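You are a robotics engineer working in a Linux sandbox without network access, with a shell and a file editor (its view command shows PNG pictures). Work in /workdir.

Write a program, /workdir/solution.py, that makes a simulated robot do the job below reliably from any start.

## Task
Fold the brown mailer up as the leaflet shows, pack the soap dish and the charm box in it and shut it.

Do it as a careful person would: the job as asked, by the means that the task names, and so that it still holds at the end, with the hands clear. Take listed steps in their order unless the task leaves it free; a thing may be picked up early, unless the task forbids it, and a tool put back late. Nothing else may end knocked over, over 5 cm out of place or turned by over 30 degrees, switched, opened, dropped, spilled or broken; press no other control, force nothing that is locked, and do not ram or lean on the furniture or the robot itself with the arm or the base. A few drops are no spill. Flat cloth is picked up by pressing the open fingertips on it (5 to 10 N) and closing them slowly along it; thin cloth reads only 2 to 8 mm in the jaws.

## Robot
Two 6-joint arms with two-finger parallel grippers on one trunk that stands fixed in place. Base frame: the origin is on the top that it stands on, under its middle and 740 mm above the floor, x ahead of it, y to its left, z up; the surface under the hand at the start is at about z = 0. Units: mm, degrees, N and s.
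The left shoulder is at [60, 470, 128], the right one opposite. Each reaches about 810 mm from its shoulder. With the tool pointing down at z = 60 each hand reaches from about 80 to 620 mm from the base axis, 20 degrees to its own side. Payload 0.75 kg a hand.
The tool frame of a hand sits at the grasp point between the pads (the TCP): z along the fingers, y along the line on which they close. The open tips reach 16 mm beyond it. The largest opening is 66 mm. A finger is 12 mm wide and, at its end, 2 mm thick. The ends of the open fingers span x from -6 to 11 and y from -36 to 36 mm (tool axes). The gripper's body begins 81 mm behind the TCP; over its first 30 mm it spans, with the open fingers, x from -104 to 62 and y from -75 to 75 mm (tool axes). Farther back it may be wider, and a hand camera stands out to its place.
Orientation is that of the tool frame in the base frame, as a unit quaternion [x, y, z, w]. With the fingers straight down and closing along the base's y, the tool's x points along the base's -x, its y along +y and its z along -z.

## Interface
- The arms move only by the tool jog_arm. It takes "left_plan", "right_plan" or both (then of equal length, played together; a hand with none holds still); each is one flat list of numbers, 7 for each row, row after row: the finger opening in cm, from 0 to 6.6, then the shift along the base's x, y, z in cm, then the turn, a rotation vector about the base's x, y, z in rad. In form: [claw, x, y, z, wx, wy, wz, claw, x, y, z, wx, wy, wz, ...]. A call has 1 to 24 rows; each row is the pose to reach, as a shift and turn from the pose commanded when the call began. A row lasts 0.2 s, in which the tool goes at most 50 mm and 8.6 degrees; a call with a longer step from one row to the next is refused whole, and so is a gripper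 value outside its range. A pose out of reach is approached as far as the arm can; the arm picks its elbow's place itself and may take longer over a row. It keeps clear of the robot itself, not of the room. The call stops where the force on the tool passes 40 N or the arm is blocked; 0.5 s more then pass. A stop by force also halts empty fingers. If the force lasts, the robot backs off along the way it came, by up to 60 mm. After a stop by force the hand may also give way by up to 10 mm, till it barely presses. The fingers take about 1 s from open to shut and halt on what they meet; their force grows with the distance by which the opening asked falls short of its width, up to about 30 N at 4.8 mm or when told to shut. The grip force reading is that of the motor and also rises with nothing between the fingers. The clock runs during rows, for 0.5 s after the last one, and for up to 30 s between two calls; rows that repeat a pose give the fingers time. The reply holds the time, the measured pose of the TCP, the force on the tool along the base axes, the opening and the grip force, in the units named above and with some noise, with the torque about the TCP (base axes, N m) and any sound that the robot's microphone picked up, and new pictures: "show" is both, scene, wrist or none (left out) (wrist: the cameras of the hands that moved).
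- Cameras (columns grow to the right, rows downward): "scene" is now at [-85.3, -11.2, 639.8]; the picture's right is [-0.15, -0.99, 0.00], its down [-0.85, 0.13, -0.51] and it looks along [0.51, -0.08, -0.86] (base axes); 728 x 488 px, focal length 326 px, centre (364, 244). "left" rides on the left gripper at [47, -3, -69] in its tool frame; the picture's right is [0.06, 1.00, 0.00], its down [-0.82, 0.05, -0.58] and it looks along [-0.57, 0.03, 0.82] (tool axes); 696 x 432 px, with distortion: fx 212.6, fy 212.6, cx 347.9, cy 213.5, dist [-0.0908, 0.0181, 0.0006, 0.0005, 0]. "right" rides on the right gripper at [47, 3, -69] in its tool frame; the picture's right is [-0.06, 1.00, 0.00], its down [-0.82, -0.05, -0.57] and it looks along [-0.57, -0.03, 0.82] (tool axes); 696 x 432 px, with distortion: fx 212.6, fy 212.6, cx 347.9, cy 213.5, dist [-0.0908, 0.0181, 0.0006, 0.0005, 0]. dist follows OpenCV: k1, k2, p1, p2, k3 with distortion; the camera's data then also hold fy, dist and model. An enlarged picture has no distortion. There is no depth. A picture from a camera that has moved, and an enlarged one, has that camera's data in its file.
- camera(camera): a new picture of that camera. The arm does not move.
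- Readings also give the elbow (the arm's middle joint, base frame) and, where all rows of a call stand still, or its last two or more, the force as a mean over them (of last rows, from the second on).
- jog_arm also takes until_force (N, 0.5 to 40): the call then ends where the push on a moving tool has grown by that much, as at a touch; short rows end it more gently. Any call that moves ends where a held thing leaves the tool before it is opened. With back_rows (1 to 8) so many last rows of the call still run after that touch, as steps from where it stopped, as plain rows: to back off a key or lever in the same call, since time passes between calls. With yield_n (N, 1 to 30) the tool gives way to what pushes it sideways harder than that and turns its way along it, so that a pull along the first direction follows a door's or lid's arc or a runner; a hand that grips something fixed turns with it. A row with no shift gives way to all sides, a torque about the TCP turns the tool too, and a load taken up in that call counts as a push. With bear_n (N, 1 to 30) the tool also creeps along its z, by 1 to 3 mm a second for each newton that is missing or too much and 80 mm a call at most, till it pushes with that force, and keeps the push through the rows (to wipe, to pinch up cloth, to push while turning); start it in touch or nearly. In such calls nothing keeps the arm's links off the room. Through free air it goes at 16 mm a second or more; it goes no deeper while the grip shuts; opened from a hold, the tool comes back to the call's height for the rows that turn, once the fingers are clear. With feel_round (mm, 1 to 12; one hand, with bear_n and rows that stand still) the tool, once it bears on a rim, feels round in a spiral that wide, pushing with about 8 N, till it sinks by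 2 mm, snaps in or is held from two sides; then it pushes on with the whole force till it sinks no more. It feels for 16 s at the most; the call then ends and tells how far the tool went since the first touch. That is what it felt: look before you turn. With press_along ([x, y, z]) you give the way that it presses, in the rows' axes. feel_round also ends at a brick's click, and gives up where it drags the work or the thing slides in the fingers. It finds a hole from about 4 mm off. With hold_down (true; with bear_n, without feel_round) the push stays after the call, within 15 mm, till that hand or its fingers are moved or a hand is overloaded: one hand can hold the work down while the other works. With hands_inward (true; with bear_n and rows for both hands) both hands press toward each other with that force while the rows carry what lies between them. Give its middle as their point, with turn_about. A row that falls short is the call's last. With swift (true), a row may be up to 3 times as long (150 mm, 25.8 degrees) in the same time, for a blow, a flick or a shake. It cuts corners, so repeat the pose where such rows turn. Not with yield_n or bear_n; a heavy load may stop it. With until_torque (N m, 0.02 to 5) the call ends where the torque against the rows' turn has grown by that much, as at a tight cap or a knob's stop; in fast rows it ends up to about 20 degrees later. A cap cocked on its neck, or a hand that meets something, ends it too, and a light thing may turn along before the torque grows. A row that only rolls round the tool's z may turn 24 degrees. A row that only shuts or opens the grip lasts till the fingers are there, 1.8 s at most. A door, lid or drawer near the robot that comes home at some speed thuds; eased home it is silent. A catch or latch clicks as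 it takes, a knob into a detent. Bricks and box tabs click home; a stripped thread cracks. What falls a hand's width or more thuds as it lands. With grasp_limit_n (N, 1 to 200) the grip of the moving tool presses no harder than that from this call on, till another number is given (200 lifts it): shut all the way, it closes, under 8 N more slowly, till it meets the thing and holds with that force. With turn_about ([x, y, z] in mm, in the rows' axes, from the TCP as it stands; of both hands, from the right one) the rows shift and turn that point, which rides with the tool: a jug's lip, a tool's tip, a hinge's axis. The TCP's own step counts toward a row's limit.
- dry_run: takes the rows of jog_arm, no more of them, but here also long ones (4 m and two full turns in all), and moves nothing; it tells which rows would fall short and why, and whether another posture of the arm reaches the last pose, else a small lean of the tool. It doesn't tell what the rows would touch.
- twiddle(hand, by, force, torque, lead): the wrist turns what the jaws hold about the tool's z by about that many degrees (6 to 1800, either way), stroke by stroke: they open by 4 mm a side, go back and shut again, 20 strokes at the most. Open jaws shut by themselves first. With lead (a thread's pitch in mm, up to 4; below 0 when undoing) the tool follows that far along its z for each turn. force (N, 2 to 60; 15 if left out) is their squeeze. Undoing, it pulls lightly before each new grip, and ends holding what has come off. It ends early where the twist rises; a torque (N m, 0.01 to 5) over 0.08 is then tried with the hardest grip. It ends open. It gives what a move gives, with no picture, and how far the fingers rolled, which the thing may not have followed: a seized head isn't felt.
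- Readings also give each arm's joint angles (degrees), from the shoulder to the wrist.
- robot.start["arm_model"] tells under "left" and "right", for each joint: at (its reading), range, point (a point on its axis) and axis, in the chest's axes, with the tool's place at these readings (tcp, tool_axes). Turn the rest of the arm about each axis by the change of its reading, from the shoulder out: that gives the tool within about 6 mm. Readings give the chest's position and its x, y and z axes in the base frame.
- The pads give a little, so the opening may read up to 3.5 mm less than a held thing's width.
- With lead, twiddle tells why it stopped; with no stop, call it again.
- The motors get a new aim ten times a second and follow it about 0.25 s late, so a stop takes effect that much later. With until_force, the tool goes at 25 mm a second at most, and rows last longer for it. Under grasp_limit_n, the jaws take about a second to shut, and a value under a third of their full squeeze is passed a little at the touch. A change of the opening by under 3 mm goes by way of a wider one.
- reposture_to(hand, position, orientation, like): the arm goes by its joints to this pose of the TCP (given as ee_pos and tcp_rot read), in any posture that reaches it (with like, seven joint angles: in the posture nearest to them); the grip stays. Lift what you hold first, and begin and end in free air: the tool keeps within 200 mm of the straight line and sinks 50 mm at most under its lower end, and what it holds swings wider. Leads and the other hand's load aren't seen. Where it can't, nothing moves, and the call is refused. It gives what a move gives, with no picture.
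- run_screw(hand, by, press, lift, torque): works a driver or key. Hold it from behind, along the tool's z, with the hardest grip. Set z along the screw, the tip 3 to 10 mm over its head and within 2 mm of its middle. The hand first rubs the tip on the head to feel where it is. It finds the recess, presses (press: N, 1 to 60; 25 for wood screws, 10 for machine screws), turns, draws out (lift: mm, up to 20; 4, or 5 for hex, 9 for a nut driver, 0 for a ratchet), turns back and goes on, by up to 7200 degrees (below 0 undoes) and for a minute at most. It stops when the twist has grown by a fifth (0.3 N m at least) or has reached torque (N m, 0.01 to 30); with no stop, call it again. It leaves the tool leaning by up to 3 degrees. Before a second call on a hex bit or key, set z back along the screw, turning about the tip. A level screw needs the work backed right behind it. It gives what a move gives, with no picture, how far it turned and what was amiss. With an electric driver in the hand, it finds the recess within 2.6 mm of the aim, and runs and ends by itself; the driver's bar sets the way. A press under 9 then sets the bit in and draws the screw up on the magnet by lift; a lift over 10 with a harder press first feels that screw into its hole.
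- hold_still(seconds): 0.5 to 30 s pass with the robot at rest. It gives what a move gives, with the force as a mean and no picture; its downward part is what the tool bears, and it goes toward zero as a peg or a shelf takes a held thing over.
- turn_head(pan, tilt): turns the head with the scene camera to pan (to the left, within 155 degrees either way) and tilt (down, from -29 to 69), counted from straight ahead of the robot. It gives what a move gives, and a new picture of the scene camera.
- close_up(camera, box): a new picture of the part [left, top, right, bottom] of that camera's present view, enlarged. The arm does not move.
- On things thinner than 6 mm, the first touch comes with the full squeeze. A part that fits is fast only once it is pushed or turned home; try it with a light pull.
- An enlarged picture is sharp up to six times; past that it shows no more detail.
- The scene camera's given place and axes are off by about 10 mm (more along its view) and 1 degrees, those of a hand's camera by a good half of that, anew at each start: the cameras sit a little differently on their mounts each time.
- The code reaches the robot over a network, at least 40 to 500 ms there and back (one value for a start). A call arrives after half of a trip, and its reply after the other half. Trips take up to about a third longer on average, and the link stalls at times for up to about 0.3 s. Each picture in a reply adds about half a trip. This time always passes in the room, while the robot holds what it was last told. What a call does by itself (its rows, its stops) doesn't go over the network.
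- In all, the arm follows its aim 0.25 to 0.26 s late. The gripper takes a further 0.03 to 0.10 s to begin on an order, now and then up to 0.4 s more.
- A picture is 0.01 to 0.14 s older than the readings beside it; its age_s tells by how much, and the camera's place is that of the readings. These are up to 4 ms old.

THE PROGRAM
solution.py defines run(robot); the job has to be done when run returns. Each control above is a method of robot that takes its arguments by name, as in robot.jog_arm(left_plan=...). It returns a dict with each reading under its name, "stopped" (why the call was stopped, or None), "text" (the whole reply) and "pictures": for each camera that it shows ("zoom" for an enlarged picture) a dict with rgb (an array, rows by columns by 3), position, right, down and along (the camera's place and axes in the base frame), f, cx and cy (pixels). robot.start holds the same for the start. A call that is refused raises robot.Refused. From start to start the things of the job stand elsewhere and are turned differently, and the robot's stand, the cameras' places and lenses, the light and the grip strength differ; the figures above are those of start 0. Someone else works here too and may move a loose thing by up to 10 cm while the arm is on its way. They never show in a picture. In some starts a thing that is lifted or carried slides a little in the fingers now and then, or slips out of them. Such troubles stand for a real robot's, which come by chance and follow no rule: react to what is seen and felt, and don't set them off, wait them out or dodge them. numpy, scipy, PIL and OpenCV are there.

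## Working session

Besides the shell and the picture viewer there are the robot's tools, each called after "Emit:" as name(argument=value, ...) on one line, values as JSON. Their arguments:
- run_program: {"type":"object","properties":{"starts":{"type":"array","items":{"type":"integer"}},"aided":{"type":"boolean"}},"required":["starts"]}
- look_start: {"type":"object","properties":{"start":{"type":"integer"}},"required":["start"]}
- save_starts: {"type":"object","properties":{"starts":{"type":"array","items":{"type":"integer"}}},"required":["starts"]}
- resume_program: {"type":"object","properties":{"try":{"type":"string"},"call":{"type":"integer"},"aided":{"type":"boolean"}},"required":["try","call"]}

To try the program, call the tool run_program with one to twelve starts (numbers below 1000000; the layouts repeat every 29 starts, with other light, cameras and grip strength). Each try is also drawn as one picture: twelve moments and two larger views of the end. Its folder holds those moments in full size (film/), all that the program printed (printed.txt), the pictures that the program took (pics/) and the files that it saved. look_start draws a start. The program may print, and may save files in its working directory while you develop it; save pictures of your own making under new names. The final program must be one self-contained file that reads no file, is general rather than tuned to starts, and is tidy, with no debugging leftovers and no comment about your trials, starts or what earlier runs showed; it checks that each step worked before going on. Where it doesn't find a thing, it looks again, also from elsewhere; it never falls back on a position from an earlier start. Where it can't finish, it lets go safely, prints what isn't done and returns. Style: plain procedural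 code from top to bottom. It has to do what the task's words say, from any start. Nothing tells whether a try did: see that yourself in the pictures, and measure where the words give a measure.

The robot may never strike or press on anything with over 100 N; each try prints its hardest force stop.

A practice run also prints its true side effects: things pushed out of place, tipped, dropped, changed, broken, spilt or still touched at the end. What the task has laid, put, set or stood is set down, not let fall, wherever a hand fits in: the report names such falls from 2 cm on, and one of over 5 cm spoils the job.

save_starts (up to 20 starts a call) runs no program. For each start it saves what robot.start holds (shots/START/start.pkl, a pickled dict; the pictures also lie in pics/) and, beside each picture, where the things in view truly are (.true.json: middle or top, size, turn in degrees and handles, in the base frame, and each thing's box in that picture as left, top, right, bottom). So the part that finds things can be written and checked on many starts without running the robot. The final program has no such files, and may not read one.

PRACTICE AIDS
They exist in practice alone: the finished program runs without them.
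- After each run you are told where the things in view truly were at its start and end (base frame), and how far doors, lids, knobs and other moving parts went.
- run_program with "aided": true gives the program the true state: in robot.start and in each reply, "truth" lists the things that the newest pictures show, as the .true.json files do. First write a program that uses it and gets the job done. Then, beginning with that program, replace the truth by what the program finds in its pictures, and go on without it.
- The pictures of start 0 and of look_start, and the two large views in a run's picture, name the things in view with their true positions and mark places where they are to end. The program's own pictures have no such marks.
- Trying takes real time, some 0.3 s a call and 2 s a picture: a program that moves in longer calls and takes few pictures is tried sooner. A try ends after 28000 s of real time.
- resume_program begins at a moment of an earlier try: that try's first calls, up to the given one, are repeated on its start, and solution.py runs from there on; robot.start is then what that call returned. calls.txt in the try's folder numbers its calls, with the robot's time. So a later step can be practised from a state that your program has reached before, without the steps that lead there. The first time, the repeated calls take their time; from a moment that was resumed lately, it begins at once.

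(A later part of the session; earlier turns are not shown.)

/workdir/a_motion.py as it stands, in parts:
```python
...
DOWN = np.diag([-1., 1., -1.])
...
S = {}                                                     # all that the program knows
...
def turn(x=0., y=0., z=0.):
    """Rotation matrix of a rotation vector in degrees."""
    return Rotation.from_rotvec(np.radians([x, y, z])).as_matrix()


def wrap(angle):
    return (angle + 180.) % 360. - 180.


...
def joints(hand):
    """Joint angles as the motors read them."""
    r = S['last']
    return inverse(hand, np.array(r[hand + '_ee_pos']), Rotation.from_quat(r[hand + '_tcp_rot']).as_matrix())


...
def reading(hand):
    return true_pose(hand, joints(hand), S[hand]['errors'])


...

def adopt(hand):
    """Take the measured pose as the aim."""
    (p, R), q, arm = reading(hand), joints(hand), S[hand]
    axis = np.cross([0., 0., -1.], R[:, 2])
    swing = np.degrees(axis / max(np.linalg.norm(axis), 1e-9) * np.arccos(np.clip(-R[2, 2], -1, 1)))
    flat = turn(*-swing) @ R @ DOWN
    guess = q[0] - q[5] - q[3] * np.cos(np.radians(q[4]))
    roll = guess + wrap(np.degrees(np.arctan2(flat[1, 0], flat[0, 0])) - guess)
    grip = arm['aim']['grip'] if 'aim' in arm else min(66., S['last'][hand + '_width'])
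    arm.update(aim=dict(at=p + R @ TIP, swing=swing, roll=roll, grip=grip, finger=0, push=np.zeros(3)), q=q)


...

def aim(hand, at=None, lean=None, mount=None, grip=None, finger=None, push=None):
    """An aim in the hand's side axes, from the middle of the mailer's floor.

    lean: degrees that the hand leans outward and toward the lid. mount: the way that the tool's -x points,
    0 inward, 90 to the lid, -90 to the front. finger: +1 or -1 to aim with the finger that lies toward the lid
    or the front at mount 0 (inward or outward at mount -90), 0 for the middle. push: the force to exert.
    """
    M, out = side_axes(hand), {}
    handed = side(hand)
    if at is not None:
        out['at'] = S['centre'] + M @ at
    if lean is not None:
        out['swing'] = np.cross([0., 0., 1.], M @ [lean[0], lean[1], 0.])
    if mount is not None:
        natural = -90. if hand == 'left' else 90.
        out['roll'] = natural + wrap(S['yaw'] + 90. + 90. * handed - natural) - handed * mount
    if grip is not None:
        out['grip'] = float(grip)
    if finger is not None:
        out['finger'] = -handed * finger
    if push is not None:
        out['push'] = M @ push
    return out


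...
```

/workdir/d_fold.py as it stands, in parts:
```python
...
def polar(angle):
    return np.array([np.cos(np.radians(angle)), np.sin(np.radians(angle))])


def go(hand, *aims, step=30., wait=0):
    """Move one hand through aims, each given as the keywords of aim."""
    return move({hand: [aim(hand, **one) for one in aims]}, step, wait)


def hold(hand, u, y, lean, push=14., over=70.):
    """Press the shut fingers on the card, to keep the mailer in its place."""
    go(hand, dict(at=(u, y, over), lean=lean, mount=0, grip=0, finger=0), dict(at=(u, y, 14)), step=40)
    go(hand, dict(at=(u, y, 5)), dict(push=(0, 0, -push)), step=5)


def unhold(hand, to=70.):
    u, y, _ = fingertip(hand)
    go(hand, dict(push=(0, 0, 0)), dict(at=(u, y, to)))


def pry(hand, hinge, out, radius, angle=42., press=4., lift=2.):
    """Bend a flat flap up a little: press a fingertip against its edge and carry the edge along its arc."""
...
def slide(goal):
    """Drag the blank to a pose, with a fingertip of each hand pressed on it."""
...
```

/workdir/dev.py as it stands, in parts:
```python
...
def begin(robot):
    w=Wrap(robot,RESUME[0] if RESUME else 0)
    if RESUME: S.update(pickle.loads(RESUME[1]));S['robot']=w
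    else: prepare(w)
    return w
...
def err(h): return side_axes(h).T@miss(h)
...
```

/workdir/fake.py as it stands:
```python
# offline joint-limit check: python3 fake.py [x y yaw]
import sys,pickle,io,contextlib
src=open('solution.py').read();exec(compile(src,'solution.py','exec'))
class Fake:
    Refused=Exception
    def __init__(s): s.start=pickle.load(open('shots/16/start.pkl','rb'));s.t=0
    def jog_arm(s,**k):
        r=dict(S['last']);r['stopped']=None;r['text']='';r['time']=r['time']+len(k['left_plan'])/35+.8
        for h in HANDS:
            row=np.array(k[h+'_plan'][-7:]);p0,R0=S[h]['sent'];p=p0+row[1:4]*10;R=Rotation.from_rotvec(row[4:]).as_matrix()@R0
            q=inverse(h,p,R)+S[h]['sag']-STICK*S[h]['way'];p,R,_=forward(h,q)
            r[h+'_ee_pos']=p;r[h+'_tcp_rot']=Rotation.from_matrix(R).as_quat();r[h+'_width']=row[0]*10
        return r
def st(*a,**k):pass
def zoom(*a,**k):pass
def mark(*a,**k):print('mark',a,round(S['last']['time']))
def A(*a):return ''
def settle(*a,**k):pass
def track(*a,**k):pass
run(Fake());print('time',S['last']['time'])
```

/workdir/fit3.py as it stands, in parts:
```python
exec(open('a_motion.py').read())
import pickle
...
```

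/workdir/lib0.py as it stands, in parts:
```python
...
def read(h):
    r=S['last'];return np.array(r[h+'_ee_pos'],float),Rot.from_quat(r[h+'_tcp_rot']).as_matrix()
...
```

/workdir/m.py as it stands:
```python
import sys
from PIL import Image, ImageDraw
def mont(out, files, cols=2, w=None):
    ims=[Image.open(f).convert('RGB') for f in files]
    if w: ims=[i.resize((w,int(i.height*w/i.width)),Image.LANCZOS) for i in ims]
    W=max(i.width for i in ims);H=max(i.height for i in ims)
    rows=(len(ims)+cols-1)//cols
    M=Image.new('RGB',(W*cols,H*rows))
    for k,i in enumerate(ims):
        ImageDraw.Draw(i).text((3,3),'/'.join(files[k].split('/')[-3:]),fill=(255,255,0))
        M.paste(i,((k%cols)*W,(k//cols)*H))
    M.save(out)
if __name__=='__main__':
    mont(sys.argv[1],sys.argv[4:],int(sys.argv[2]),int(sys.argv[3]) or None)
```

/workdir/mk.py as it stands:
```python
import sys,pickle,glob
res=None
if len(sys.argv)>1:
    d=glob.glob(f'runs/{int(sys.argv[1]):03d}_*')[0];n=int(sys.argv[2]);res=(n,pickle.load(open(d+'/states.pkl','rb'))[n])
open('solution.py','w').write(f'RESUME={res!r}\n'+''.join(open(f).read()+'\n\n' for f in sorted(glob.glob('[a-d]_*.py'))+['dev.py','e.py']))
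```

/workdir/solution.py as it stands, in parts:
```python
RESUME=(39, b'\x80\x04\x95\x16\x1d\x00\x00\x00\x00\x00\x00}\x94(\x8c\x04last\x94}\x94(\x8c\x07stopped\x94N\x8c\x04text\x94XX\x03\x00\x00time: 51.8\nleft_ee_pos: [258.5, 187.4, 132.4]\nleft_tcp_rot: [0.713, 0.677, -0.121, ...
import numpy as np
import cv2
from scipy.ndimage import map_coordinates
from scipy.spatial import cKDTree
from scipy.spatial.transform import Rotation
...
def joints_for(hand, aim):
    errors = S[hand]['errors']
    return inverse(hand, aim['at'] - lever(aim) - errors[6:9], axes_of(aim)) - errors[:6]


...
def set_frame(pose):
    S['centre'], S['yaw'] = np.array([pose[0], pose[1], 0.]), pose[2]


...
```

Emit:
resume_program(try="034_start16", call=39, aided=true)

```text
start 16: the program ran to its end; ended at 105 s after 50 calls; force stops 0; side effects: mailer is still touched; mailer right dust is still touched; picture: runs/035_start16/film.png
truly, at the start (base frame, mm): brown mailer middle [215.0, -18.0, 2.0], turned 88.0 degrees; soap dish middle [146.0, 312.0, 9.0], turned -58.0 degrees; brown mailer inside top [211.0, -18.0, 3.0], turned 88.0 degrees; charm box middle [223.0, -353.0, 9.0], turned 34.0 degrees; brown mailer right front ear middle [303.0, 89.0, 2.0], turned to -0.0 degrees (shut 90.0, open 0.0); brown mailer right outer wall middle [219.0, 100.0, 2.0], turned to -0.0 degrees (shut 90.0, open 0.0); brown mailer right wall top middle [219.0, 132.0, 2.0], turned to 0.0 degrees (shut 90.0, open 0.0); brown mailer right inner wall middle [220.0, 165.0, 2.0], turned to 0.0 degrees (shut 90.0, open 0.0); brown mailer front wall middle [301.0, -21.0, 2.0], turned to 0.0 degrees (shut 90.0, open 0.0); brown mailer left front ear middle [296.0, -131.0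, 2.0], turned to -0.0 degrees (shut 90.0, open 0.0); brown mailer right back ear middle [134.0, 94.0, 2.0], turned to 0.0 degrees (shut 90.0, open 0.0); brown mailer left wall top middle [211.0, -169.0, 2.0], turned to 0.0 degrees (shut 90.0, open 0.0); brown mailer left outer wall middle [212.0, -136.0, 2.0], turned to -0.0 degrees (shut 90.0, open 0.0); brown mailer left inner wall middle [210.0, -201.0, 2.0], turned to 0.0 degrees (shut 90.0, open 0.0); brown mailer back wall middle [129.0, -16.0, 2.0], turned to -0.0 degrees (shut 90.0, open 0.0); brown mailer left back ear middle [127.0, -126.0, 2.0], turned to 0.0 degrees (shut 90.0, open 0.0)
truly, at the end (base frame, mm): brown mailer middle [310.0, 1.0, 2.0], turned 89.0 degrees; soap dish middle [146.0, 312.0, 9.0], turned -58.0 degrees; brown mailer inside top [306.0, 1.0, 3.0], turned 89.0 degrees; charm box middle [223.0, -353.0, 9.0], turned 34.0 degrees; brown mailer right lid wing middle [270.0, 80.0, 106.0], turned to 88.1 degrees (shut 90.0, open 0.0); brown mailer front wall middle [396.0, -1.0, 2.0], turned to 1.3 degrees (shut 90.0, open 0.0); brown mailer lid middle [247.0, 3.0, 111.0], turned to 33.3 degrees (shut 90.0, open 0.0); brown mailer left outer wall middle [307.0, -117.0, 2.0], turned to 0.9 degrees (shut 90.0, open 0.0); brown mailer left front ear middle [392.0, -111.0, 3.0], turned to 0.9 degrees (shut 90.0, open 0.0); brown mailer right back ear middle [247.0, 113.0, 28.0], turned to 0.7 degrees (shut 90.0, open 0.0); brown mailer back wall middle [244.0, 3.0, 29.0], turned to 70.4 degrees (shut 90.0, open 0.0); brown mailer tuck flap middle [257.0, 2.0, 189.0], turned to -20.2 degrees (shut 90.0, open 0.0); brown mailer right outer wall middle [313.0, 119.0, 2.0], turned to 0.2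 degrees (shut 90.0, open 0.0); brown mailer left wall top middle [306.0, -150.0, 3.0], turned to 0.5 degrees (shut 90.0, open 0.0); brown mailer left back ear middle [241.0, -107.0, 28.0], turned to 0.2 degrees (shut 90.0, open 0.0); brown mailer right wall top middle [314.0, 152.0, 2.0], turned to 0.3 degrees (shut 90.0, open 0.0)
truly, parts that move: brown mailer right front ear turns from 90 (shut) to 0 (open) degrees: -0 at the start, -0 to -0 on the way, -0 at the end; brown mailer right outer wall turns from 90 (shut) to 0 (open) degrees: -0 at the start, -0 to 0.2 on the way, 0.2 at the end; brown mailer right wall top turns from 90 (shut) to 0 (open) degrees: 0 at the start, 0 to 0.4 on the way, 0.3 at the end; brown mailer right inner wall turns from 90 (shut) to 0 (open) degrees: 0 at the start, 0 to 0 on the way, -0 at the end; brown mailer front wall turns from 90 (shut) to 0 (open) degrees: 0 at the start, 0 to 1.9 on the way, 1.3 at the end; brown mailer left front ear turns from 90 (shut) to 0 (open) degrees: -0 at the start, -0 to 3.8 on the way, 0.9 at the end; brown mailer right back ear turns from 90 (shut) to 0 (open) degrees: 0 at the start, 0 to 0.7 on the way, 0.7 at the end; brown mailer left wall top turns from 90 (shut) to 0 (open) degrees: 0 at the start, 0 to 0.5 on the way, 0.5 at the end
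  hold l[139.3 177.5  70.5] F[ 1.2  1.4 -0.2] r[ 34.5 129.5   5.3] F[ 2.4 -0.  18.6]  [(301, 0, 2, 90.0, 0)]
  edge l[128.1 176.7   1.3] F[9.5 1.2 7.2] r[ 34.5 129.5   5.2] F[ 2.6  0.5 19.6]  [(301, 0, 2, 90.0, 0)]
  arc l[118.  176.5  32. ] F[11.2  0.6  4.7] r[ 34.5 129.5   5.2] F[ 3.3  0.1 19.8] rlwg=38 [(301, 0, 2, 90.0, 0)]
  pried l[134.1 177.8   5.1] F[ 0.  -1.1  1. ] r[ 34.5 129.5   5.2] F[ 3.9  0.8 20.4] rlwg=8 [(301, 0, 2, 90.0, 0)]
  15 l[127.2 176.7   5.5] F[13.  -0.4  2.3] r[ 34.5 129.5   5.2] F[ 2.8  0.4 20.5] rlwg=11 [(301, 0, 2, 90.0, 0)]
  30 l[124.8 177.1  12.8] F[17.7  1.8  3.6] r[ 34.6 129.4   5.2] F[ 6.1 -0.2 21.1] rlwg=20 [(301, 0, 2, 90.0, 0)]
  50 l[119.6 178.1  21.2] F[24.8  3.8  9.4] r[ 36.2 128.6   5.1] F[ 9.  0. 23.] rlwg=30 [(302, 0, 2, 90.0, 0)]
  70 l[ 98.  177.4  28.9] F[7.2 0.8 6.5] r[ 38.  126.8   5.2] F[ 7.6  0.4 21.6] rlwg=66 [(302, 0, 2, 91.0, 0)]
  90 l[ 78.4 176.7  27.8] F[4.  0.1 0.3] r[ 37.9 126.9   5.2] F[ 8.4  0.6 22.7] rlwg=84 [(302, 0, 2, 91.0, 0)]
  grip l[ 75.8 177.3  27. ] F[-4.3 -1.5  2.5] r[ 36.8 127.1   5.4] F[ 5.8  0.6 20.5] rlwg=88 [(302, 1, 2, 91.0, 0)]
1.9 33.2
MARK 69 gripped t 90.1
[ 3.5 -1.2 -8. ] 1.8
  15 l[ 82.4 174.1  35.2] F[-0.1 -0.4 -5.9] r[ 26.  -26.4   6.1] F[ 3.9  0.8 21.3] bw=8 l=-8 rlwg=91 [(302, 3, 2, 89.0, 0)]
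[  4.8   3.3 -11.1] 1.8
  35 l[ 83.7 168.1  53.8] F[  1.4   3.1 -11.4] r[ 25.4 -27.3   7.8] F[ 5.1  2.5 23.6] bw=12 fw=2 l=-8 rlwg=91 tf=-11 [(303, 3, 5, 89.0, 3)]
[  7.5  11.1 -10. ] 1.9
  60 l[ 86.5 152.3  78.8] F[10.  10.1 -7.3] r[ 26.  -32.6  11.3] F[ 3.8  0.2 24.4] bw=21 lfe=4 low=4 l=-14 rlwg=90 tf=-45 [(310, 3, 10, 87.0, 5)]
[ 3.5  0.3 -2.5] 1.9
  85 l[ 82.5 109.  102.2] F[8.  8.2 0.4] r[ 27.4 -34.3   6.1] F[ 2.9 -0.3 19.9] bw=45 rlwg=91 tf=-20 [(310, 1, 2, 88.0, 0)]
[ 3.1 -3.3  2.1] 1.9
  105 l[ 82.1  75.5 111.7] F[7.4 8.2 8.2] r[ 27.6 -34.3   6.1] F[ 2.4  0.1 19.1] bw=56 l=11 rlwg=90 tf=-20 [(310, 1, 2, 89.0, 0)]
[ 3.3 -7.8  3.3] 1.8
  120 l[ 82.3  48.6 111.1] F[5.6 7.3 9.1] r[ 27.6 -34.4   6.1] F[ 2.6 -0.1 19.3] bw=64 l=19 rlwg=88 tf=-20 [(310, 1, 2, 89.0, 0)]
[ 3.1 -8.5  2.2] 1.8
  130 l[ 82.1  33.  106.3] F[4.5 5.6 8.6] r[ 27.6 -34.4   6.1] F[ 3.5  0.2 19.9] bw=68 l=26 rlwg=88 tf=-20 [(310, 1, 2, 89.0, 0)]
[ 3.3 -7.8  1.1] 1.8
  138 l[ 82.2  23.3 100.5] F[2.9 5.7 9.8] r[ 27.6 -34.4   6.1] F[ 3.   0.7 18.1] bw=70 l=33 rlwg=88 tf=-20 [(310, 1, 2, 89.0, 0)]
MARK 89 over t 103.7
```

```bash
cd /workdir; ls runs/035_start16/pics | grep zoom; python3 m.py v/a.png 3 520 $(ls runs/035_start16/pics/*zoom*.png) runs/035_start16/film/*1[01]*.png 2>&1 | tail -2; ls runs/035_start16/film
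```

```text
079_zoom.json
079_zoom.png
091_zoom.json
091_zoom.png
103_zoom.json
103_zoom.png
00_31s.png
01_49s.png
02_58s.png
03_68s.png
04_75s.png
05_78s.png
06_83s.png
07_90s.png
08_95s.png
09_100s.png
10_103s.png
11_105s.png
```

View /workdir/v/a.png

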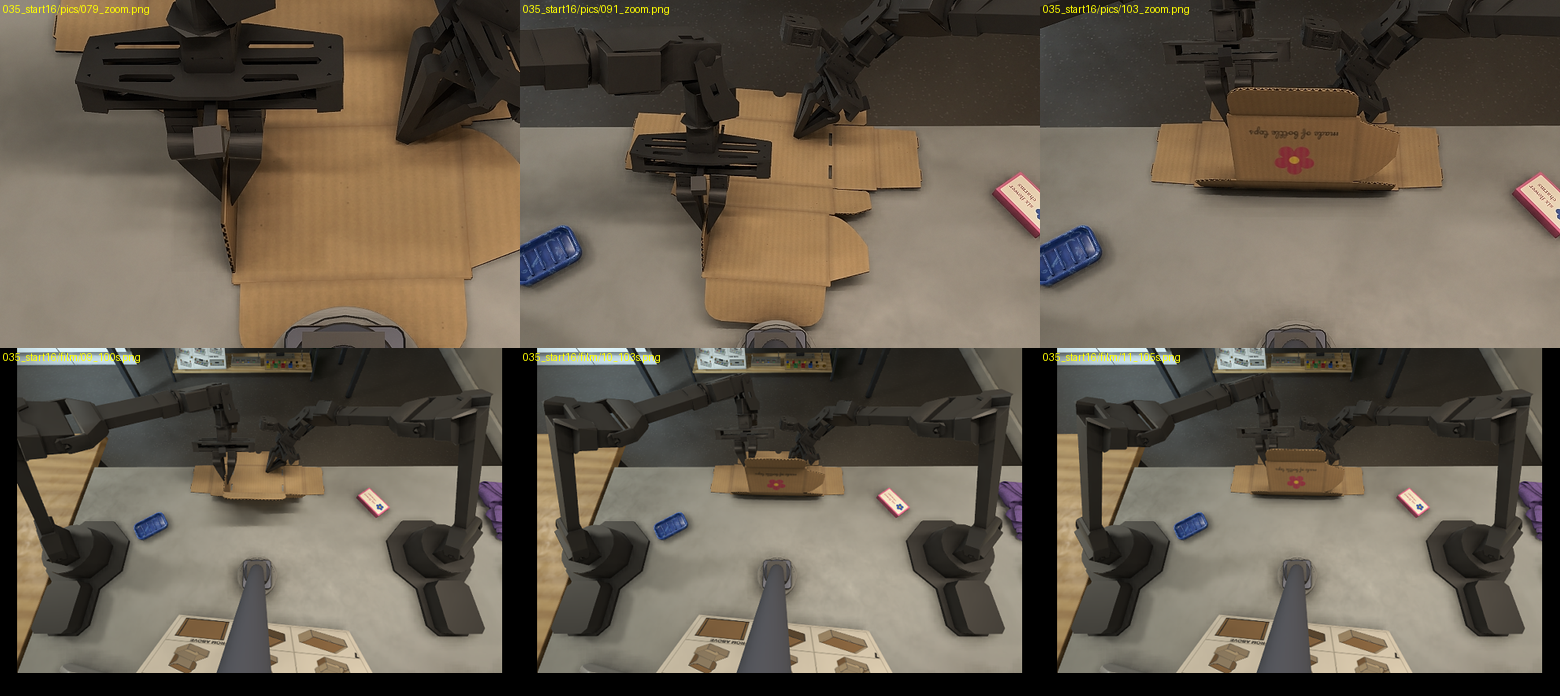

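```bash
cd /workdir; python3 - <<'E'
s=open('a_motion.py').read()
s=s.replace('''def adopt(hand):
    """Take the measured pose as the aim."""
    (p, R), q, arm = reading(hand), joints(hand), S[hand]
    axis = np.cross([0., 0., -1.], R[:, 2])
    swing = np.degrees(axis / max(np.linalg.norm(axis), 1e-9) * np.arccos(np.clip(-R[2, 2], -1, 1)))
    flat = turn(*-swing) @ R @ DOWN
    guess = q[0] - q[5] - q[3] * np.cos(np.radians(q[4]))
    roll = guess + wrap(np.degrees(np.arctan2(flat[1, 0], flat[0, 0])) - guess)
    grip''','''def swing_and_roll(R, guess):
    """The swing and the roll, nearest to a guess, that give these tool axes."""
    axis = np.cross([0., 0., -1.], R[:, 2])
    swing = np.degrees(axis / max(np.linalg.norm(axis), 1e-9) * np.arccos(np.clip(-R[2, 2], -1, 1)))
    flat = turn(*-swing) @ R @ DOWN
    return swing, guess + wrap(np.degrees(np.arctan2(flat[1, 0], flat[0, 0])) - guess)


def adopt(hand):
    """Take the measured pose as the aim."""
    (p, R), q, arm = reading(hand), joints(hand), S[hand]
    swing, roll = swing_and_roll(R, q[0] - q[5] - q[3] * np.cos(np.radians(q[4])))
    grip''')
s=s.replace("def aim(hand, at=None, lean=None, mount=None, grip=None, finger=None, push=None):","def aim(hand, at=None, lean=None, mount=None, grip=None, finger=None, push=None, axes=None):")
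s=s.replace('''    if mount is not None:
        natural = -90. if hand == 'left' else 90.
''','''    natural = -90. if hand == 'left' else 90.
    if axes is not None:
        z, x = -M @ axes[0], -M @ axes[1]
        out['swing'], out['roll'] = swing_and_roll(np.c_[x, np.cross(z, x), z], natural)
    if mount is not None:
''')
open('a_motion.py','w').write(s)
E
cat > e.py <<'E'
U=np.array([1.,0,0])
def wing_frame(b,l,e,rho,d,alpha):
    hinge=np.array([76.4,56.5,2])+59*np.r_[0,polar(b)]
    r,n=np.r_[0,polar(b+l)],np.r_[0,polar(b+l+90)]
    c,s=polar(e);w=c*U+s*n;c,s=polar(alpha)
    return hinge+rho*r+d*w,(c*w+s*r,s*w-c*r)
def run(robot):
    robot=begin(robot)
    slide(np.array([323.,0,90]));mark('slid')
    h,o='left','right'
    al=30;E=55;rho=62
    _,ax=wing_frame(0,0,E,rho,0,al)
    go(h,dict(at=(140,178,70),axes=ax,grip=30,finger=-1))
    hold(o,35,150,(25,-15),10);st('hold')
    pry(h,(76.4,178),(1,0),50.6);st('pried')
    for w,s in((12,10),(22,12),(35,16),(46,21),(55,26)):
        p=np.array([76.4,178,2])+50.6*np.insert(polar(w),1,0)-s*np.insert(polar(E),1,0)
        go(h,dict(at=p,push=(-1,0,.5)),step=8);st(w)
    go(h,dict(grip=0,push=(0,0,0)),wait=3);st('grip');print(S['last']['left_width'],S['last']['left_finger_force'])
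    zoom((60,170,20),150)
    unhold(o);go(o,dict(at=(125,0,70),lean=(45,-25),mount=-90));go(o,dict(at=(125,0,14)));go(o,dict(at=(125,0,5)),dict(push=(0,0,-10)),step=5);mark('gripped')
    for b,l,e in((10,2,53),(30,4,45),(55,5,32),(80,5,18),(100,5,8),(120,5,2),(138,5,0)):
        p,ax=wing_frame(b,l,e,rho,24.6,al)
        f=(40+1.2*b)/125
        go(h,dict(at=p,axes=ax,push=f*np.r_[0,polar(b+90)]),step=12);print(err(h),S['last']['left_width']);st(b)
        if b in(55,138):zoom((0,60,40),300)
    mark('over')
E
python3 mk.py 34 39; sed -i 's/^run(Fake/def track_flat(*a,**k):pass\nrun(Fake/' fake.py; python3 fake.py
```

```text
mark ('slid',) 59
   WARN left ['limit', 'jump'] [-96.   3. 143.  87.  32. 180.] at [134. 178.  10.]
   WARN left ['limit'] [-96.   4. 143.  88.  32. 178.] at [134. 178.   6.]
   WARN left ['limit'] [ -96.    2.  140.   81.   32. -173.] at [121.6 178.   23.3]
   WARN left ['limit'] [ -95.    6.  135.   80.   32. -171.] at [ 99.5 178.   21.2]
0.0 26.0
mark ('gripped',) 93
[-0.2 -0.3  0.4] 0.0
[-0.4 -1.6  1. ] 0.0
[ 0.4 -3.3  0.7] 0.0
[ 1.5 -4.9  0.2] 0.0
   WARN left ['limit'] [-35.   7. 122. -78.  57. 171.] at [100.4  39.9 120.3]
   WARN left ['limit', 'jump'] [ -35.    7.  122.  -78.   57. -177.] at [100.5  38.6 120.2]
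[ 2.3 -5.7 -0.4] 0.0
[ 2.8 -5.7 -1.3] 0.0
[ 2.7 -4.9 -2.2] 0.0
mark ('over',) 118
time 117.79999999999994
```

```bash
cd /workdir; cat > t9.py <<'E'
src=open('solution.py').read();exec(compile(src,'solution.py','exec'))
S.update(pickle.loads(RESUME[1]))
import sys
for pose in((323,0,90),(115,0,-90)):
  set_frame(pose);h='left'
  for sg in(1,-1):
    for al in(0,15,30):
        print(pose,sg,al)
        for b,l,e in((0,0,55),(30,4,45),(55,5,32),(80,5,18),(100,5,8),(138,5,0)):
            p,ax=wing_frame(b,l,e,62,24.6,al)
            a={**S[h]['aim'],**aim(h,at=p,axes=(ax[0],sg*ax[1]),grip=0)}
            print('   ',b,joints_for(h,a).round(0),end='')
        print()
E
python3 t9.py
```

```text
(323, 0, 90) 1 0
    0 [-72.   2. 136. -54.  11. -19.]    30 [-49.   5. 130. -75.  51.  -7.]    55 [-37.  14. 128. -88.  71. -10.]    80 [ -32.   21.  130. -102.   80.  -21.]    100 [ -31.   23.  131. -112.   81.  -36.]    138 [ -28.   32.  124. -116.   78.  -72.]
(323, 0, 90) 1 15
    0 [ -84.    2.  138.   73.   10. -155.]    30 [-57.  -3. 133. -67.  32. -21.]    55 [-42.   4. 131. -82.  54. -22.]    80 [-34.  10. 129. -93.  65. -34.]    100 [-31.  15. 127. -98.  67. -51.]    138 [-25.  30. 115. -96.  74. -86.]
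(323, 0, 90) 1 30
    0 [ -95.    7.  137.   83.   32. -175.]    30 [-69.  -7. 134. -31.  16. -64.]    55 [-50.  -4. 130. -67.  39. -42.]    80 [-38.   3. 126. -77.  52. -53.]    100 [-33.  10. 121. -79.  59. -70.]    138 [ -25.   31.  103.  -78.   76. -101.]
(323, 0, 90) -1 0
    0 [-73.   2. 137. -53.  11. 159.]    30 [-49.   5. 130. -75.  51. 172.]    55 [-38.  13. 129. -88.  71. 169.]    80 [ -32.   20.  130. -102.   80.  158.]    100 [ -31.   22.  131. -112.   80.  143.]    138 [ -27.   31.  123. -116.   77.  107.]
(323, 0, 90) -1 15
    0 [-85.   2. 138.  74.  11.  23.]    30 [-58.  -3. 134. -67.  32. 157.]    55 [-43.   3. 131. -82.  54. 157.]    80 [-34.  10. 129. -93.  65. 145.]    100 [-31.  14. 127. -98.  67. 128.]    138 [-25.  30. 114. -96.  74.  93.]
(323, 0, 90) -1 30
    0 [-96.   7. 136.  83.  32.   5.]    30 [-70.  -7. 134. -29.  16. 113.]    55 [-50.  -4. 130. -66.  38. 136.]    80 [-39.   3. 125. -76.  52. 125.]    100 [-33.  10. 120. -79.  59. 109.]    138 [-26.  31. 102. -78.  76.  78.]
(115, 0, -90) 1 0
    0 [-49.  13. 121. -53.  27. 177.]    30 [-63.  -2. 140. 170.  11. -36.]    55 [-72.  -1. 152. 165.  45. -16.]    80 [-74.   7. 158. 178.  73.  -2.]    100 [ -73.   13.  160. -171.   83.   16.]    138 [ -84.   24.  160. -175.   93.   56.]
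(115, 0, -90) 1 15
    0 [-43.  19. 111. -51.  47. 179.]    30 [ -55.   -1.  132.  -67.   15. -153.]    55 [ -65.   -9.  146. -169.   17.  -35.]    80 [ -72.   -8.  155. -179.   39.   -3.]    100 [ -78.   -5.  158. -180.   49.   18.]    138 [-101.   12.  160.  156.   72.   60.]
(115, 0, -90) 1 30
    0 [-39.  28. 100. -50.  66. 180.]    30 [ -49.    4.  121.  -49.   36. -166.]    55 [ -59.  -10.  136.  -68.   14. -132.]    80 [ -71.  -15.  147. -162.    9.  -19.]    100 [-82. -15. 152. 158.  19.  36.]    138 [-112.    5.  153.  125.   57.   78.]
(115, 0, -90) -1 0
    0 [-48.  13. 120. -52.  28.  -3.]    30 [-63.  -2. 139. 173.  10. 142.]    55 [-72.  -2. 152. 166.  43. 164.]    80 [-74.   6. 158. 178.  71. 178.]    100 [ -73.   11.  160. -171.   82. -164.]    138 [ -86.   23.  160. -176.   92. -124.]
(115, 0, -90) -1 15
    0 [-42.  20. 110. -51.  48.  -1.]    30 [-54.  -1. 131. -65.  16.  26.]    55 [ -64.   -9.  145. -167.   16.  143.]    80 [ -72.   -9.  154. -178.   37.  177.]    100 [ -78.   -7.  158. -180.   47. -162.]    138 [-102.   11.  159.  155.   71. -119.]
(115, 0, -90) -1 30
    0 [-39.  29.  99. -50.  66.  -0.]    30 [-48.   4. 120. -49.  37.  13.]    55 [-59.  -9. 135. -66.  15.  46.]    80 [ -71.  -16.  146. -159.    8.  158.]    100 [ -83.  -16.  151.  156.   18. -142.]    138 [-112.    4.  153.  124.   56. -101.]
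```

```bash
cd /workdir; cat > e.py <<'E'
U=np.array([1.,0,0])
def wing_frame(b,l,e,rho,d,alpha):
    hinge=np.array([76.4,56.5,2])+59*np.r_[0,polar(b)]
    r,n=np.r_[0,polar(b+l)],np.r_[0,polar(b+l+90)]
    c,s=polar(e);w=c*U+s*n;c,s=polar(alpha)
    return hinge+rho*r+d*w,(c*w+s*r,s*w-c*r)
def run(robot):
    robot=begin(robot)
    slide(np.array([323.,0,90]));mark('slid')
    h,o='left','right'
    al=-8;E=52;rho=66
    _,ax=wing_frame(0,0,E,rho,0,al)
    go(h,dict(at=(140,181,70),axes=ax,grip=30,finger=-1))
    hold(o,35,150,(25,-15),10);st('hold')
    pry(h,(76.4,181),(1,0),50.6);st('pried')
    for w,s in((12,10),(22,12),(35,16),(45,21),(52,26)):
        p=np.array([76.4,181,2])+50.6*np.insert(polar(w),1,0)-s*np.insert(polar(E),1,0)
        go(h,dict(at=p,push=(-1,0,.5)),step=8);st(w)
    go(h,dict(grip=0,push=(0,0,0)),wait=3);st('grip');print(S['last']['left_width'],S['last']['left_finger_force'])
    zoom((60,170,20),150)
    unhold(o);hold(o,50,10,(25,-15),10);mark('gripped')
    for b,l,e in((10,2,50),(30,4,42),(55,5,25),(70,0,10),(70,0,-10),(70,0,-30),(70,0,0),(80,-15,0),(90,-30,0),(100,-45,0)):
        p,ax=wing_frame(b,l,e,rho,24.6,al)
        f=(40+1.2*b)/125
        go(h,dict(at=p,axes=ax,push=f*np.r_[0,polar(b+90)]),step=12);print(err(h),S['last']['left_width'],S['last']['left_wrist_torque']);st((b,l,e))
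        if b in(55,100):zoom((0,60,40),300)
    mark('over')
E
python3 mk.py 34 39; python3 fake.py | grep -v '^\['
```

```text
mark ('slid',) 59
0.0 26.0
mark ('gripped',) 88
   WARN left ['limit'] [ -59.   25.  152. -165.   98.  170.] at [ 99.4 106.4 116.9]
   WARN left ['limit', 'jump'] [ -61.   25.  153. -167.   99. -172.] at [ 99.3 106.7 116.7]
mark ('over',) 133
time 132.79999999999998
```

Emit:
resume_program(try="034_start16", call=39, aided=true)

```text
start 16: the program ran to its end; ended at 135 s after 63 calls; force stops 2, the hardest at 40 N; side effects: mailer is still touched; mailer right inner is still touched; picture: runs/036_start16/film.png
truly, at the start (base frame, mm): brown mailer middle [215.0, -18.0, 2.0], turned 88.0 degrees; soap dish middle [146.0, 312.0, 9.0], turned -58.0 degrees; brown mailer inside top [211.0, -18.0, 3.0], turned 88.0 degrees; charm box middle [223.0, -353.0, 9.0], turned 34.0 degrees; brown mailer right front ear middle [303.0, 89.0, 2.0], turned to -0.0 degrees (shut 90.0, open 0.0); brown mailer right outer wall middle [219.0, 100.0, 2.0], turned to -0.0 degrees (shut 90.0, open 0.0); brown mailer right wall top middle [219.0, 132.0, 2.0], turned to 0.0 degrees (shut 90.0, open 0.0); brown mailer right inner wall middle [220.0, 165.0, 2.0], turned to 0.0 degrees (shut 90.0, open 0.0); brown mailer front wall middle [301.0, -21.0, 2.0], turned to 0.0 degrees (shut 90.0, open 0.0); brown mailer left front ear middle [296.0, -131.0, 2.0], turned to -0.0 degrees (shut 90.0, open 0.0); brown mailer right back ear middle [134.0, 94.0, 2.0], turned to 0.0 degrees (shut 90.0, open 0.0); brown mailer left wall top middle [211.0, -169.0, 2.0], turned to 0.0 degrees (shut 90.0, open 0.0); brown mailer left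 outer wall middle [212.0, -136.0, 2.0], turned to -0.0 degrees (shut 90.0, open 0.0); brown mailer left inner wall middle [210.0, -201.0, 2.0], turned to 0.0 degrees (shut 90.0, open 0.0); brown mailer back wall middle [129.0, -16.0, 2.0], turned to -0.0 degrees (shut 90.0, open 0.0); brown mailer left back ear middle [127.0, -126.0, 2.0], turned to 0.0 degrees (shut 90.0, open 0.0)
truly, at the end (base frame, mm): brown mailer middle [332.0, -3.0, 2.0], turned 84.0 degrees; soap dish middle [146.0, 312.0, 9.0], turned -58.0 degrees; brown mailer inside top [328.0, -3.0, 3.0], turned 84.0 degrees; charm box middle [223.0, -353.0, 9.0], turned 34.0 degrees; brown mailer left outer wall middle [320.0, -120.0, 2.0], turned to 0.0 degrees (shut 90.0, open 0.0); brown mailer back wall middle [247.0, 6.0, 2.0], turned to 0.0 degrees (shut 90.0, open 0.0); brown mailer left back ear middle [237.0, -104.0, 2.0], turned to 0.1 degrees (shut 90.0, open 0.0); brown mailer left wall top middle [317.0, -153.0, 2.0], turned to 0.5 degrees (shut 90.0, open 0.0); brown mailer front wall middle [418.0, -12.0, 2.0], turned to 0.1 degrees (shut 90.0, open 0.0); brown mailer left front ear middle [405.0, -121.0, 2.0], turned to 0.1 degrees (shut 90.0, open 0.0); brown mailer right back ear middle [259.0, 115.0, 2.0], turned to 0.0 degrees (shut 90.0, open 0.0); brown mailer left inner wall middle [313.0, -185.0, 2.0], turned to -0.0 degrees (shut 90.0, open 0.0); brown mailer right lid wing middle [172.0, 113.0, 2.0], turned to 0.5 degrees (shut 90.0, open 0.0); brown mailer right outer wall middle [344.0, 114.0, 2.0], turned to 0.0 degrees (shut 90.0, open 0.0); brown mailer right wall top middle [348.0, 147.0, 2.0], turned to -0.0 degrees (shut 90.0, open 0.0); brown mailer lid middle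 [163.0, 14.0, 2.0], turned to -0.0 degrees (shut 90.0, open 0.0)
truly, parts that move: brown mailer right front ear turns from 90 (shut) to 0 (open) degrees: -0 at the start, -0 to -0 on the way, 0 at the end; brown mailer right outer wall turns from 90 (shut) to 0 (open) degrees: -0 at the start, -0 to -0 on the way, 0 at the end; brown mailer right wall top turns from 90 (shut) to 0 (open) degrees: 0 at the start, -0.1 to 0.4 on the way, -0 at the end; brown mailer right inner wall turns from 90 (shut) to 0 (open) degrees: 0 at the start, -0.1 to 0 on the way, 0 at the end; brown mailer front wall turns from 90 (shut) to 0 (open) degrees: 0 at the start, 0 to 0.1 on the way, 0.1 at the end; brown mailer left front ear turns from 90 (shut) to 0 (open) degrees: -0 at the start, -0 to 0.1 on the way, 0.1 at the end; brown mailer right back ear turns from 90 (shut) to 0 (open) degrees: 0 at the start, 0 to 0 on the way, 0 at the end; brown mailer left wall top turns from 90 (shut) to 0 (open) degrees: 0 at the start, 0 to 0.6 on the way, 0.5 at the end
20.1] F[-0.4 -0.2  0.4] r[ 35.5 151.    4.3] F[ 1.1  0.2 17.5]  [(325, 2, 2, 90.0, 0)]
0.0 24.6
MARK 76 gripped t 97.8
[ 0.4 -0.5  0.4] 0.0 [-0.03, -0.04, 0.01]
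  (10, 2, 50) l[ 92.7 174.7  44.8] F[1.1 0.8 0.4] r[51.8  9.   5. ] F[ 1.   1.2 17.1]  [(325, 2, 2, 90.0, 0)]
[-1.2 -3.1  1. ] 0.0 [0.02, -0.03, -0.02]
  (30, 4, 42) l[ 93.4 150.   83.1] F[1.9 2.1 0.1] r[51.8  9.   5. ] F[ 2.4  0.3 16.6]  [(325, 2, 2, 90.0, 0)]
[-0.4 -5.4  0.6] 0.0 [0.03, -0.06, 0.04]
  (55, 5, 25) l[ 98.3 108.9 113.3] F[0.3 0.2 0.1] r[51.8  9.1  5. ] F[ 2.3  1.3 17.9]  [(325, 2, 2, 90.0, 0)]
[ 2.2 -9.8  1.4] 0.0 [0.97, -0.15, 0.14]
  (70, 0, 10) l[102.8  85.5 122.3] F[ 2.5 -0.9  6. ] r[51.8  9.   4.9] F[ 0.3  1.6 17.6]  [(325, 2, 2, 90.0, 0)]
[ 13.5 -34.4  21.5] 0.0 [5.16, -0.79, -0.35]
  (70, 0, -10) l[114.2  68.9 139.5] F[14.9 -5.  34.3] r[51.8  9.   4.9] F[-0.1  0.1 17.7]  [(325, 2, 2, 90.0, 0)]
   WARN left ['limit'] [ -59.   25.  153. -164.   99.  170.] at [ 99.4 106.4 116.9]
   WARN left ['limit', 'jump'] [ -60.   25.  153. -166.   99. -172.] at [ 99.3 106.7 116.7]
   | left hand out of reach, approached as far as the arm can: row 4 (row 4: joint 6 at its end (1 is at the shoulder); short by 3.0 mm and 8.0 degrees)
[0. 0. 0.] 0.0 [-0.01, 0.0, -0.04]
  (70, 0, -30) l[102.5  96.9 115.1] F[-0.3 -1.  -0.9] r[51.8  8.9  4.9] F[ 1.6  1.  17.5]  [(325, 2, 2, 90.0, 0)]
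   WARN left ['limit'] [ -58.   25.  153. -165.   97.  169.] at [102.5  96.9 115.1]
   WARN left ['limit', 'jump'] [ -46.   20.  149. -140.   88.  180.] at [101.5  98.5 118.1]
   | stopped in row 5 (left hand): the force on the tool passed its limit at 40 N (the readings are from after the stop); the commanded pose is now the measured one
[0. 0. 0.] 0.0 [-0.04, -0.02, -0.02]
  (70, 0, 0) l[111.5  68.9 141.8] F[-0.5  0.4 -0.1] r[51.7  8.9  5.1] F[ 1.3 -0.1  5.5]  [(325, 2, 2, 90.0, 0)]
   | stopped in row 12 (left hand): the force on the tool passed its limit at 40 N (the readings are from after the stop); the commanded pose is now the measured one
[0. 0. 0.] 0.0 [0.36, -0.06, 0.02]
  (80, -15, 0) l[103.1  94.3 130.2] F[ 0.2 -1.   1.5] r[51.8  8.9  5.4] F[1.3 0.2 2.8]  [(325, 2, 2, 90.0, 0)]
[-1.1  1.8  7. ] 0.0 [1.64, -0.05, 0.74]
  (90, -30, 0) l[ 99.9  91.3 125.2] F[ 2.3  7.2 15. ] r[52.9  7.6  5.5] F[ 0.9 -0.8  3.1]  [(329, 0, 2, 87.0, 0)]
[-1.   3.3  5.4] 0.0 [2.87, 0.04, 1.45]
  (100, -45, 0) l[100.   87.4 119.6] F[ 5.1 10.5 21.4] r[52.8  7.3  5.6] F[-0.2  0.1  0. ]  [(332, -3, 2, 84.0, 0)]
MARK 102 over t 133.4
```

```bash
cd /workdir; head -20 runs/036_start16/printed.txt | cut -c1-200; python3 m.py v/a.png 3 520 $(ls runs/036_start16/pics/*zoom*.png)
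```

```text
  down l[119.    3.6   3.6] F[ 6.6  1.5 13.6] r[117.2   1.8   3.9] F[ 4.  -0.4 14.6]  [(302, -1, 2, 90.0, 0)]
  slid l[119.3  -0.1   4. ] F[3.3 3.9 7.3] r[114.2   1.2   4.3] F[ 1.7  5.9 10.3]  [(325, 1, 2, 90.0, 0)]
   track [323.2   2.3  89.7] [ 0.2  2.3 -0.3] 511 554
MARK 46 slid t 60.2
  hold l[140.6 181.2  69.5] F[-0.1 -0.2  0.4] r[ 35.6 151.1   4.2] F[ 3.   0.2 17. ]  [(325, 2, 2, 90.0, 0)]
  edge l[128.6 179.4   1. ] F[ 7.  -0.1  4.3] r[ 35.5 151.1   4.2] F[ 1.3 -0.2 18.5]  [(325, 2, 2, 90.0, 0)]
  arc l[112.7 181.9  36.3] F[ 0.6 -0.6 -1.9] r[ 35.5 151.    4.2] F[ 1.6 -0.9 18. ]  [(325, 2, 2, 90.0, 0)]
  pried l[136.8 180.8   5.1] F[-0.5  0.2  0.3] r[ 35.5 151.    4.2] F[ 1.  -0.2 18.1]  [(325, 2, 2, 90.0, 0)]
  12 l[120.5 180.7   5.4] F[ 1.6  0.8 -0.2] r[ 35.5 151.    4.2] F[ 1.2 -0.  18.3]  [(325, 2, 2, 90.0, 0)]
  22 l[115.8 179.6  12.3] F[ 0.1 -0.3 -0.9] r[ 35.5 151.    4.2] F[ 1.9 -0.6 18.1]  [(325, 2, 2, 90.0, 0)]
  35 l[107.6 180.1  19.7] F[ 1.3 -0.4 -0.6] r[ 35.5 151.    4.3] F[ 2.5 -0.9 17.6]  [(325, 2, 2, 90.0, 0)]
  45 l[ 99.2 180.1  22.6] F[2.3 0.2 0.6] r[ 35.5 151.    4.3] F[ 1.5 -0.5 17.8]  [(325, 2, 2, 90.0, 0)]
  52 l[ 91.8 179.9  22. ] F[2.6 0.  0. ] r[ 35.5 151.    4.3] F[ 1.1  0.3 17.2]  [(325, 2, 2, 90.0, 0)]
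  grip l[ 94.4 180.1  20.1] F[-0.4 -0.2  0.4] r[ 35.5 151.    4.3] F[ 1.1  0.2 17.5]  [(325, 2, 2, 90.0, 0)]
0.0 24.6
MARK 76 gripped t 97.8
[ 0.4 -0.5  0.4] 0.0 [-0.03, -0.04, 0.01]
  (10, 2, 50) l[ 92.7 174.7  44.8] F[1.1 0.8 0.4] r[51.8  9.   5. ] F[ 1.   1.2 17.1]  [(325, 2, 2, 90.0, 0)]
[-1.2 -3.1  1. ] 0.0 [0.02, -0.03, -0.02]
  (30, 4, 42) l[ 93.4 150.   83.1] F[1.9 2.1 0.1] r[51.8  9.   5. ] F[ 2.4  0.3 16.6]  [(325, 2, 2, 90.0, 0)]
```

View /workdir/v/a.png

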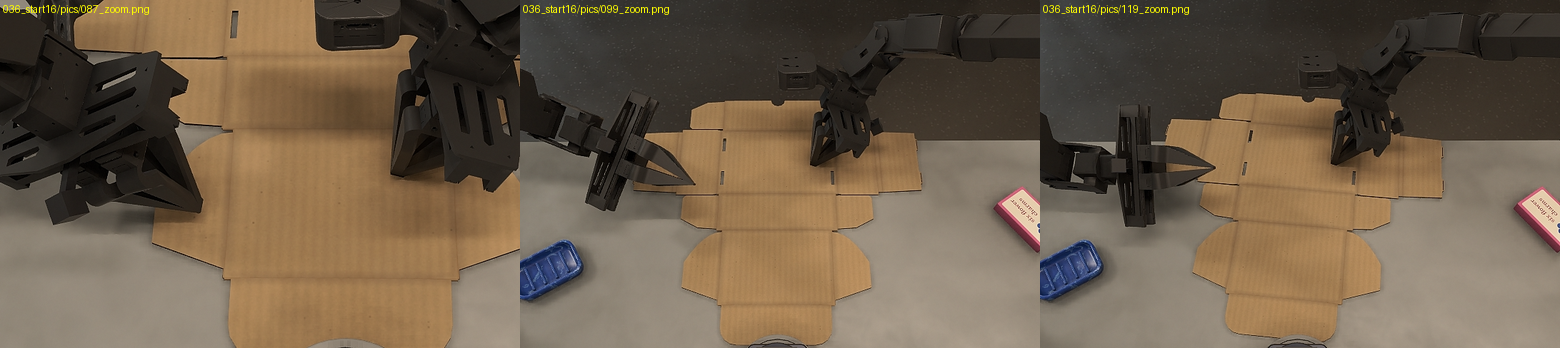

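```bash
cd /workdir; cat > e.py <<'E'
U=np.array([1.,0,0])
def wing_frame(b,l,e,rho,d,alpha):
    hinge=np.array([76.4,56.5,2])+59*np.r_[0,polar(b)]
    r,n=np.r_[0,polar(b+l)],np.r_[0,polar(b+l+90)]
    c,s=polar(e);w=c*U+s*n;c,s=polar(alpha)
    return hinge+rho*r+d*w,(c*w+s*r,s*w-c*r)
def run(robot):
    robot=begin(robot)
    h,o='left','right'
    al=-10;E=55;rho=66
    go(h,dict(at=(140,181,70),lean=(3,-8),mount=-90,grip=30,finger=-1))
    hold(o,25,150,(28,-20),10);st('hold')
    pry(h,(76.4,181),(1,0),50.6,press=5);st('pried')
    _,ax=wing_frame(0,0,E,rho,0,al)
    go(h,dict(at=(138,181,8),axes=ax));settle(h);go(h,dict(at=(134,181,3)))
    for w,s in((12,10),(22,12),(35,16),(46,21),(55,26)):
        p=np.array([76.4,181,2])+50.6*np.insert(polar(w),1,0)-s*np.insert(polar(E),1,0)
        go(h,dict(at=p,push=(-1,0,.5)),step=8);st(w)
    go(h,dict(grip=0,push=(0,0,0)),wait=3);st('grip');print(S['last']['left_width'],S['last']['left_finger_force'])
    if S['last']['left_width']<1: return
    zoom((60,170,20),150)
    unhold(o);hold(o,50,10,(25,-15),10);mark('gripped')
    for b,l,e,al in((15,2,54,5),(35,4,48,25),(60,5,38,42),(85,5,22,52),(85,0,0,55),(85,0,-25,55),(85,0,0,55),(95,-15,0,55),(105,-30,0,55),(115,-45,0,55)):
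        p,ax=wing_frame(b,l,e,rho,30,al)
        p=p-6*ax[0]
        f=(40+1.2*b)/125
        go(h,dict(at=p,axes=ax,push=f*np.r_[0,polar(b+90)]),step=12);print(err(h),S['last']['left_width'],S['last']['left_wrist_torque']);st((b,l,e))
        if b in(60,115):zoom((0,60,40),300)
    mark('over')
E
python3 mk.py 36 46; sed -i "s/r\[h+'_width'\]=row\[0\]\*10/r[h+'_width']=max(2,row[0]*10)/" fake.py; python3 fake.py | grep -v '^\['
```

```text
2 25.9
mark ('gripped',) 93
   WARN left ['limit'] [-66.  -9. 127.   8.  23. 172.] at [100.5  78.  120.7]
mark ('over',) 134
time 133.79999999999995
```

```bash
cd /workdir; sed -i 's/(85,0,-25,55)/(85,0,-22,55)/' e.py; python3 mk.py 36 46
```

```text
(no output)
```

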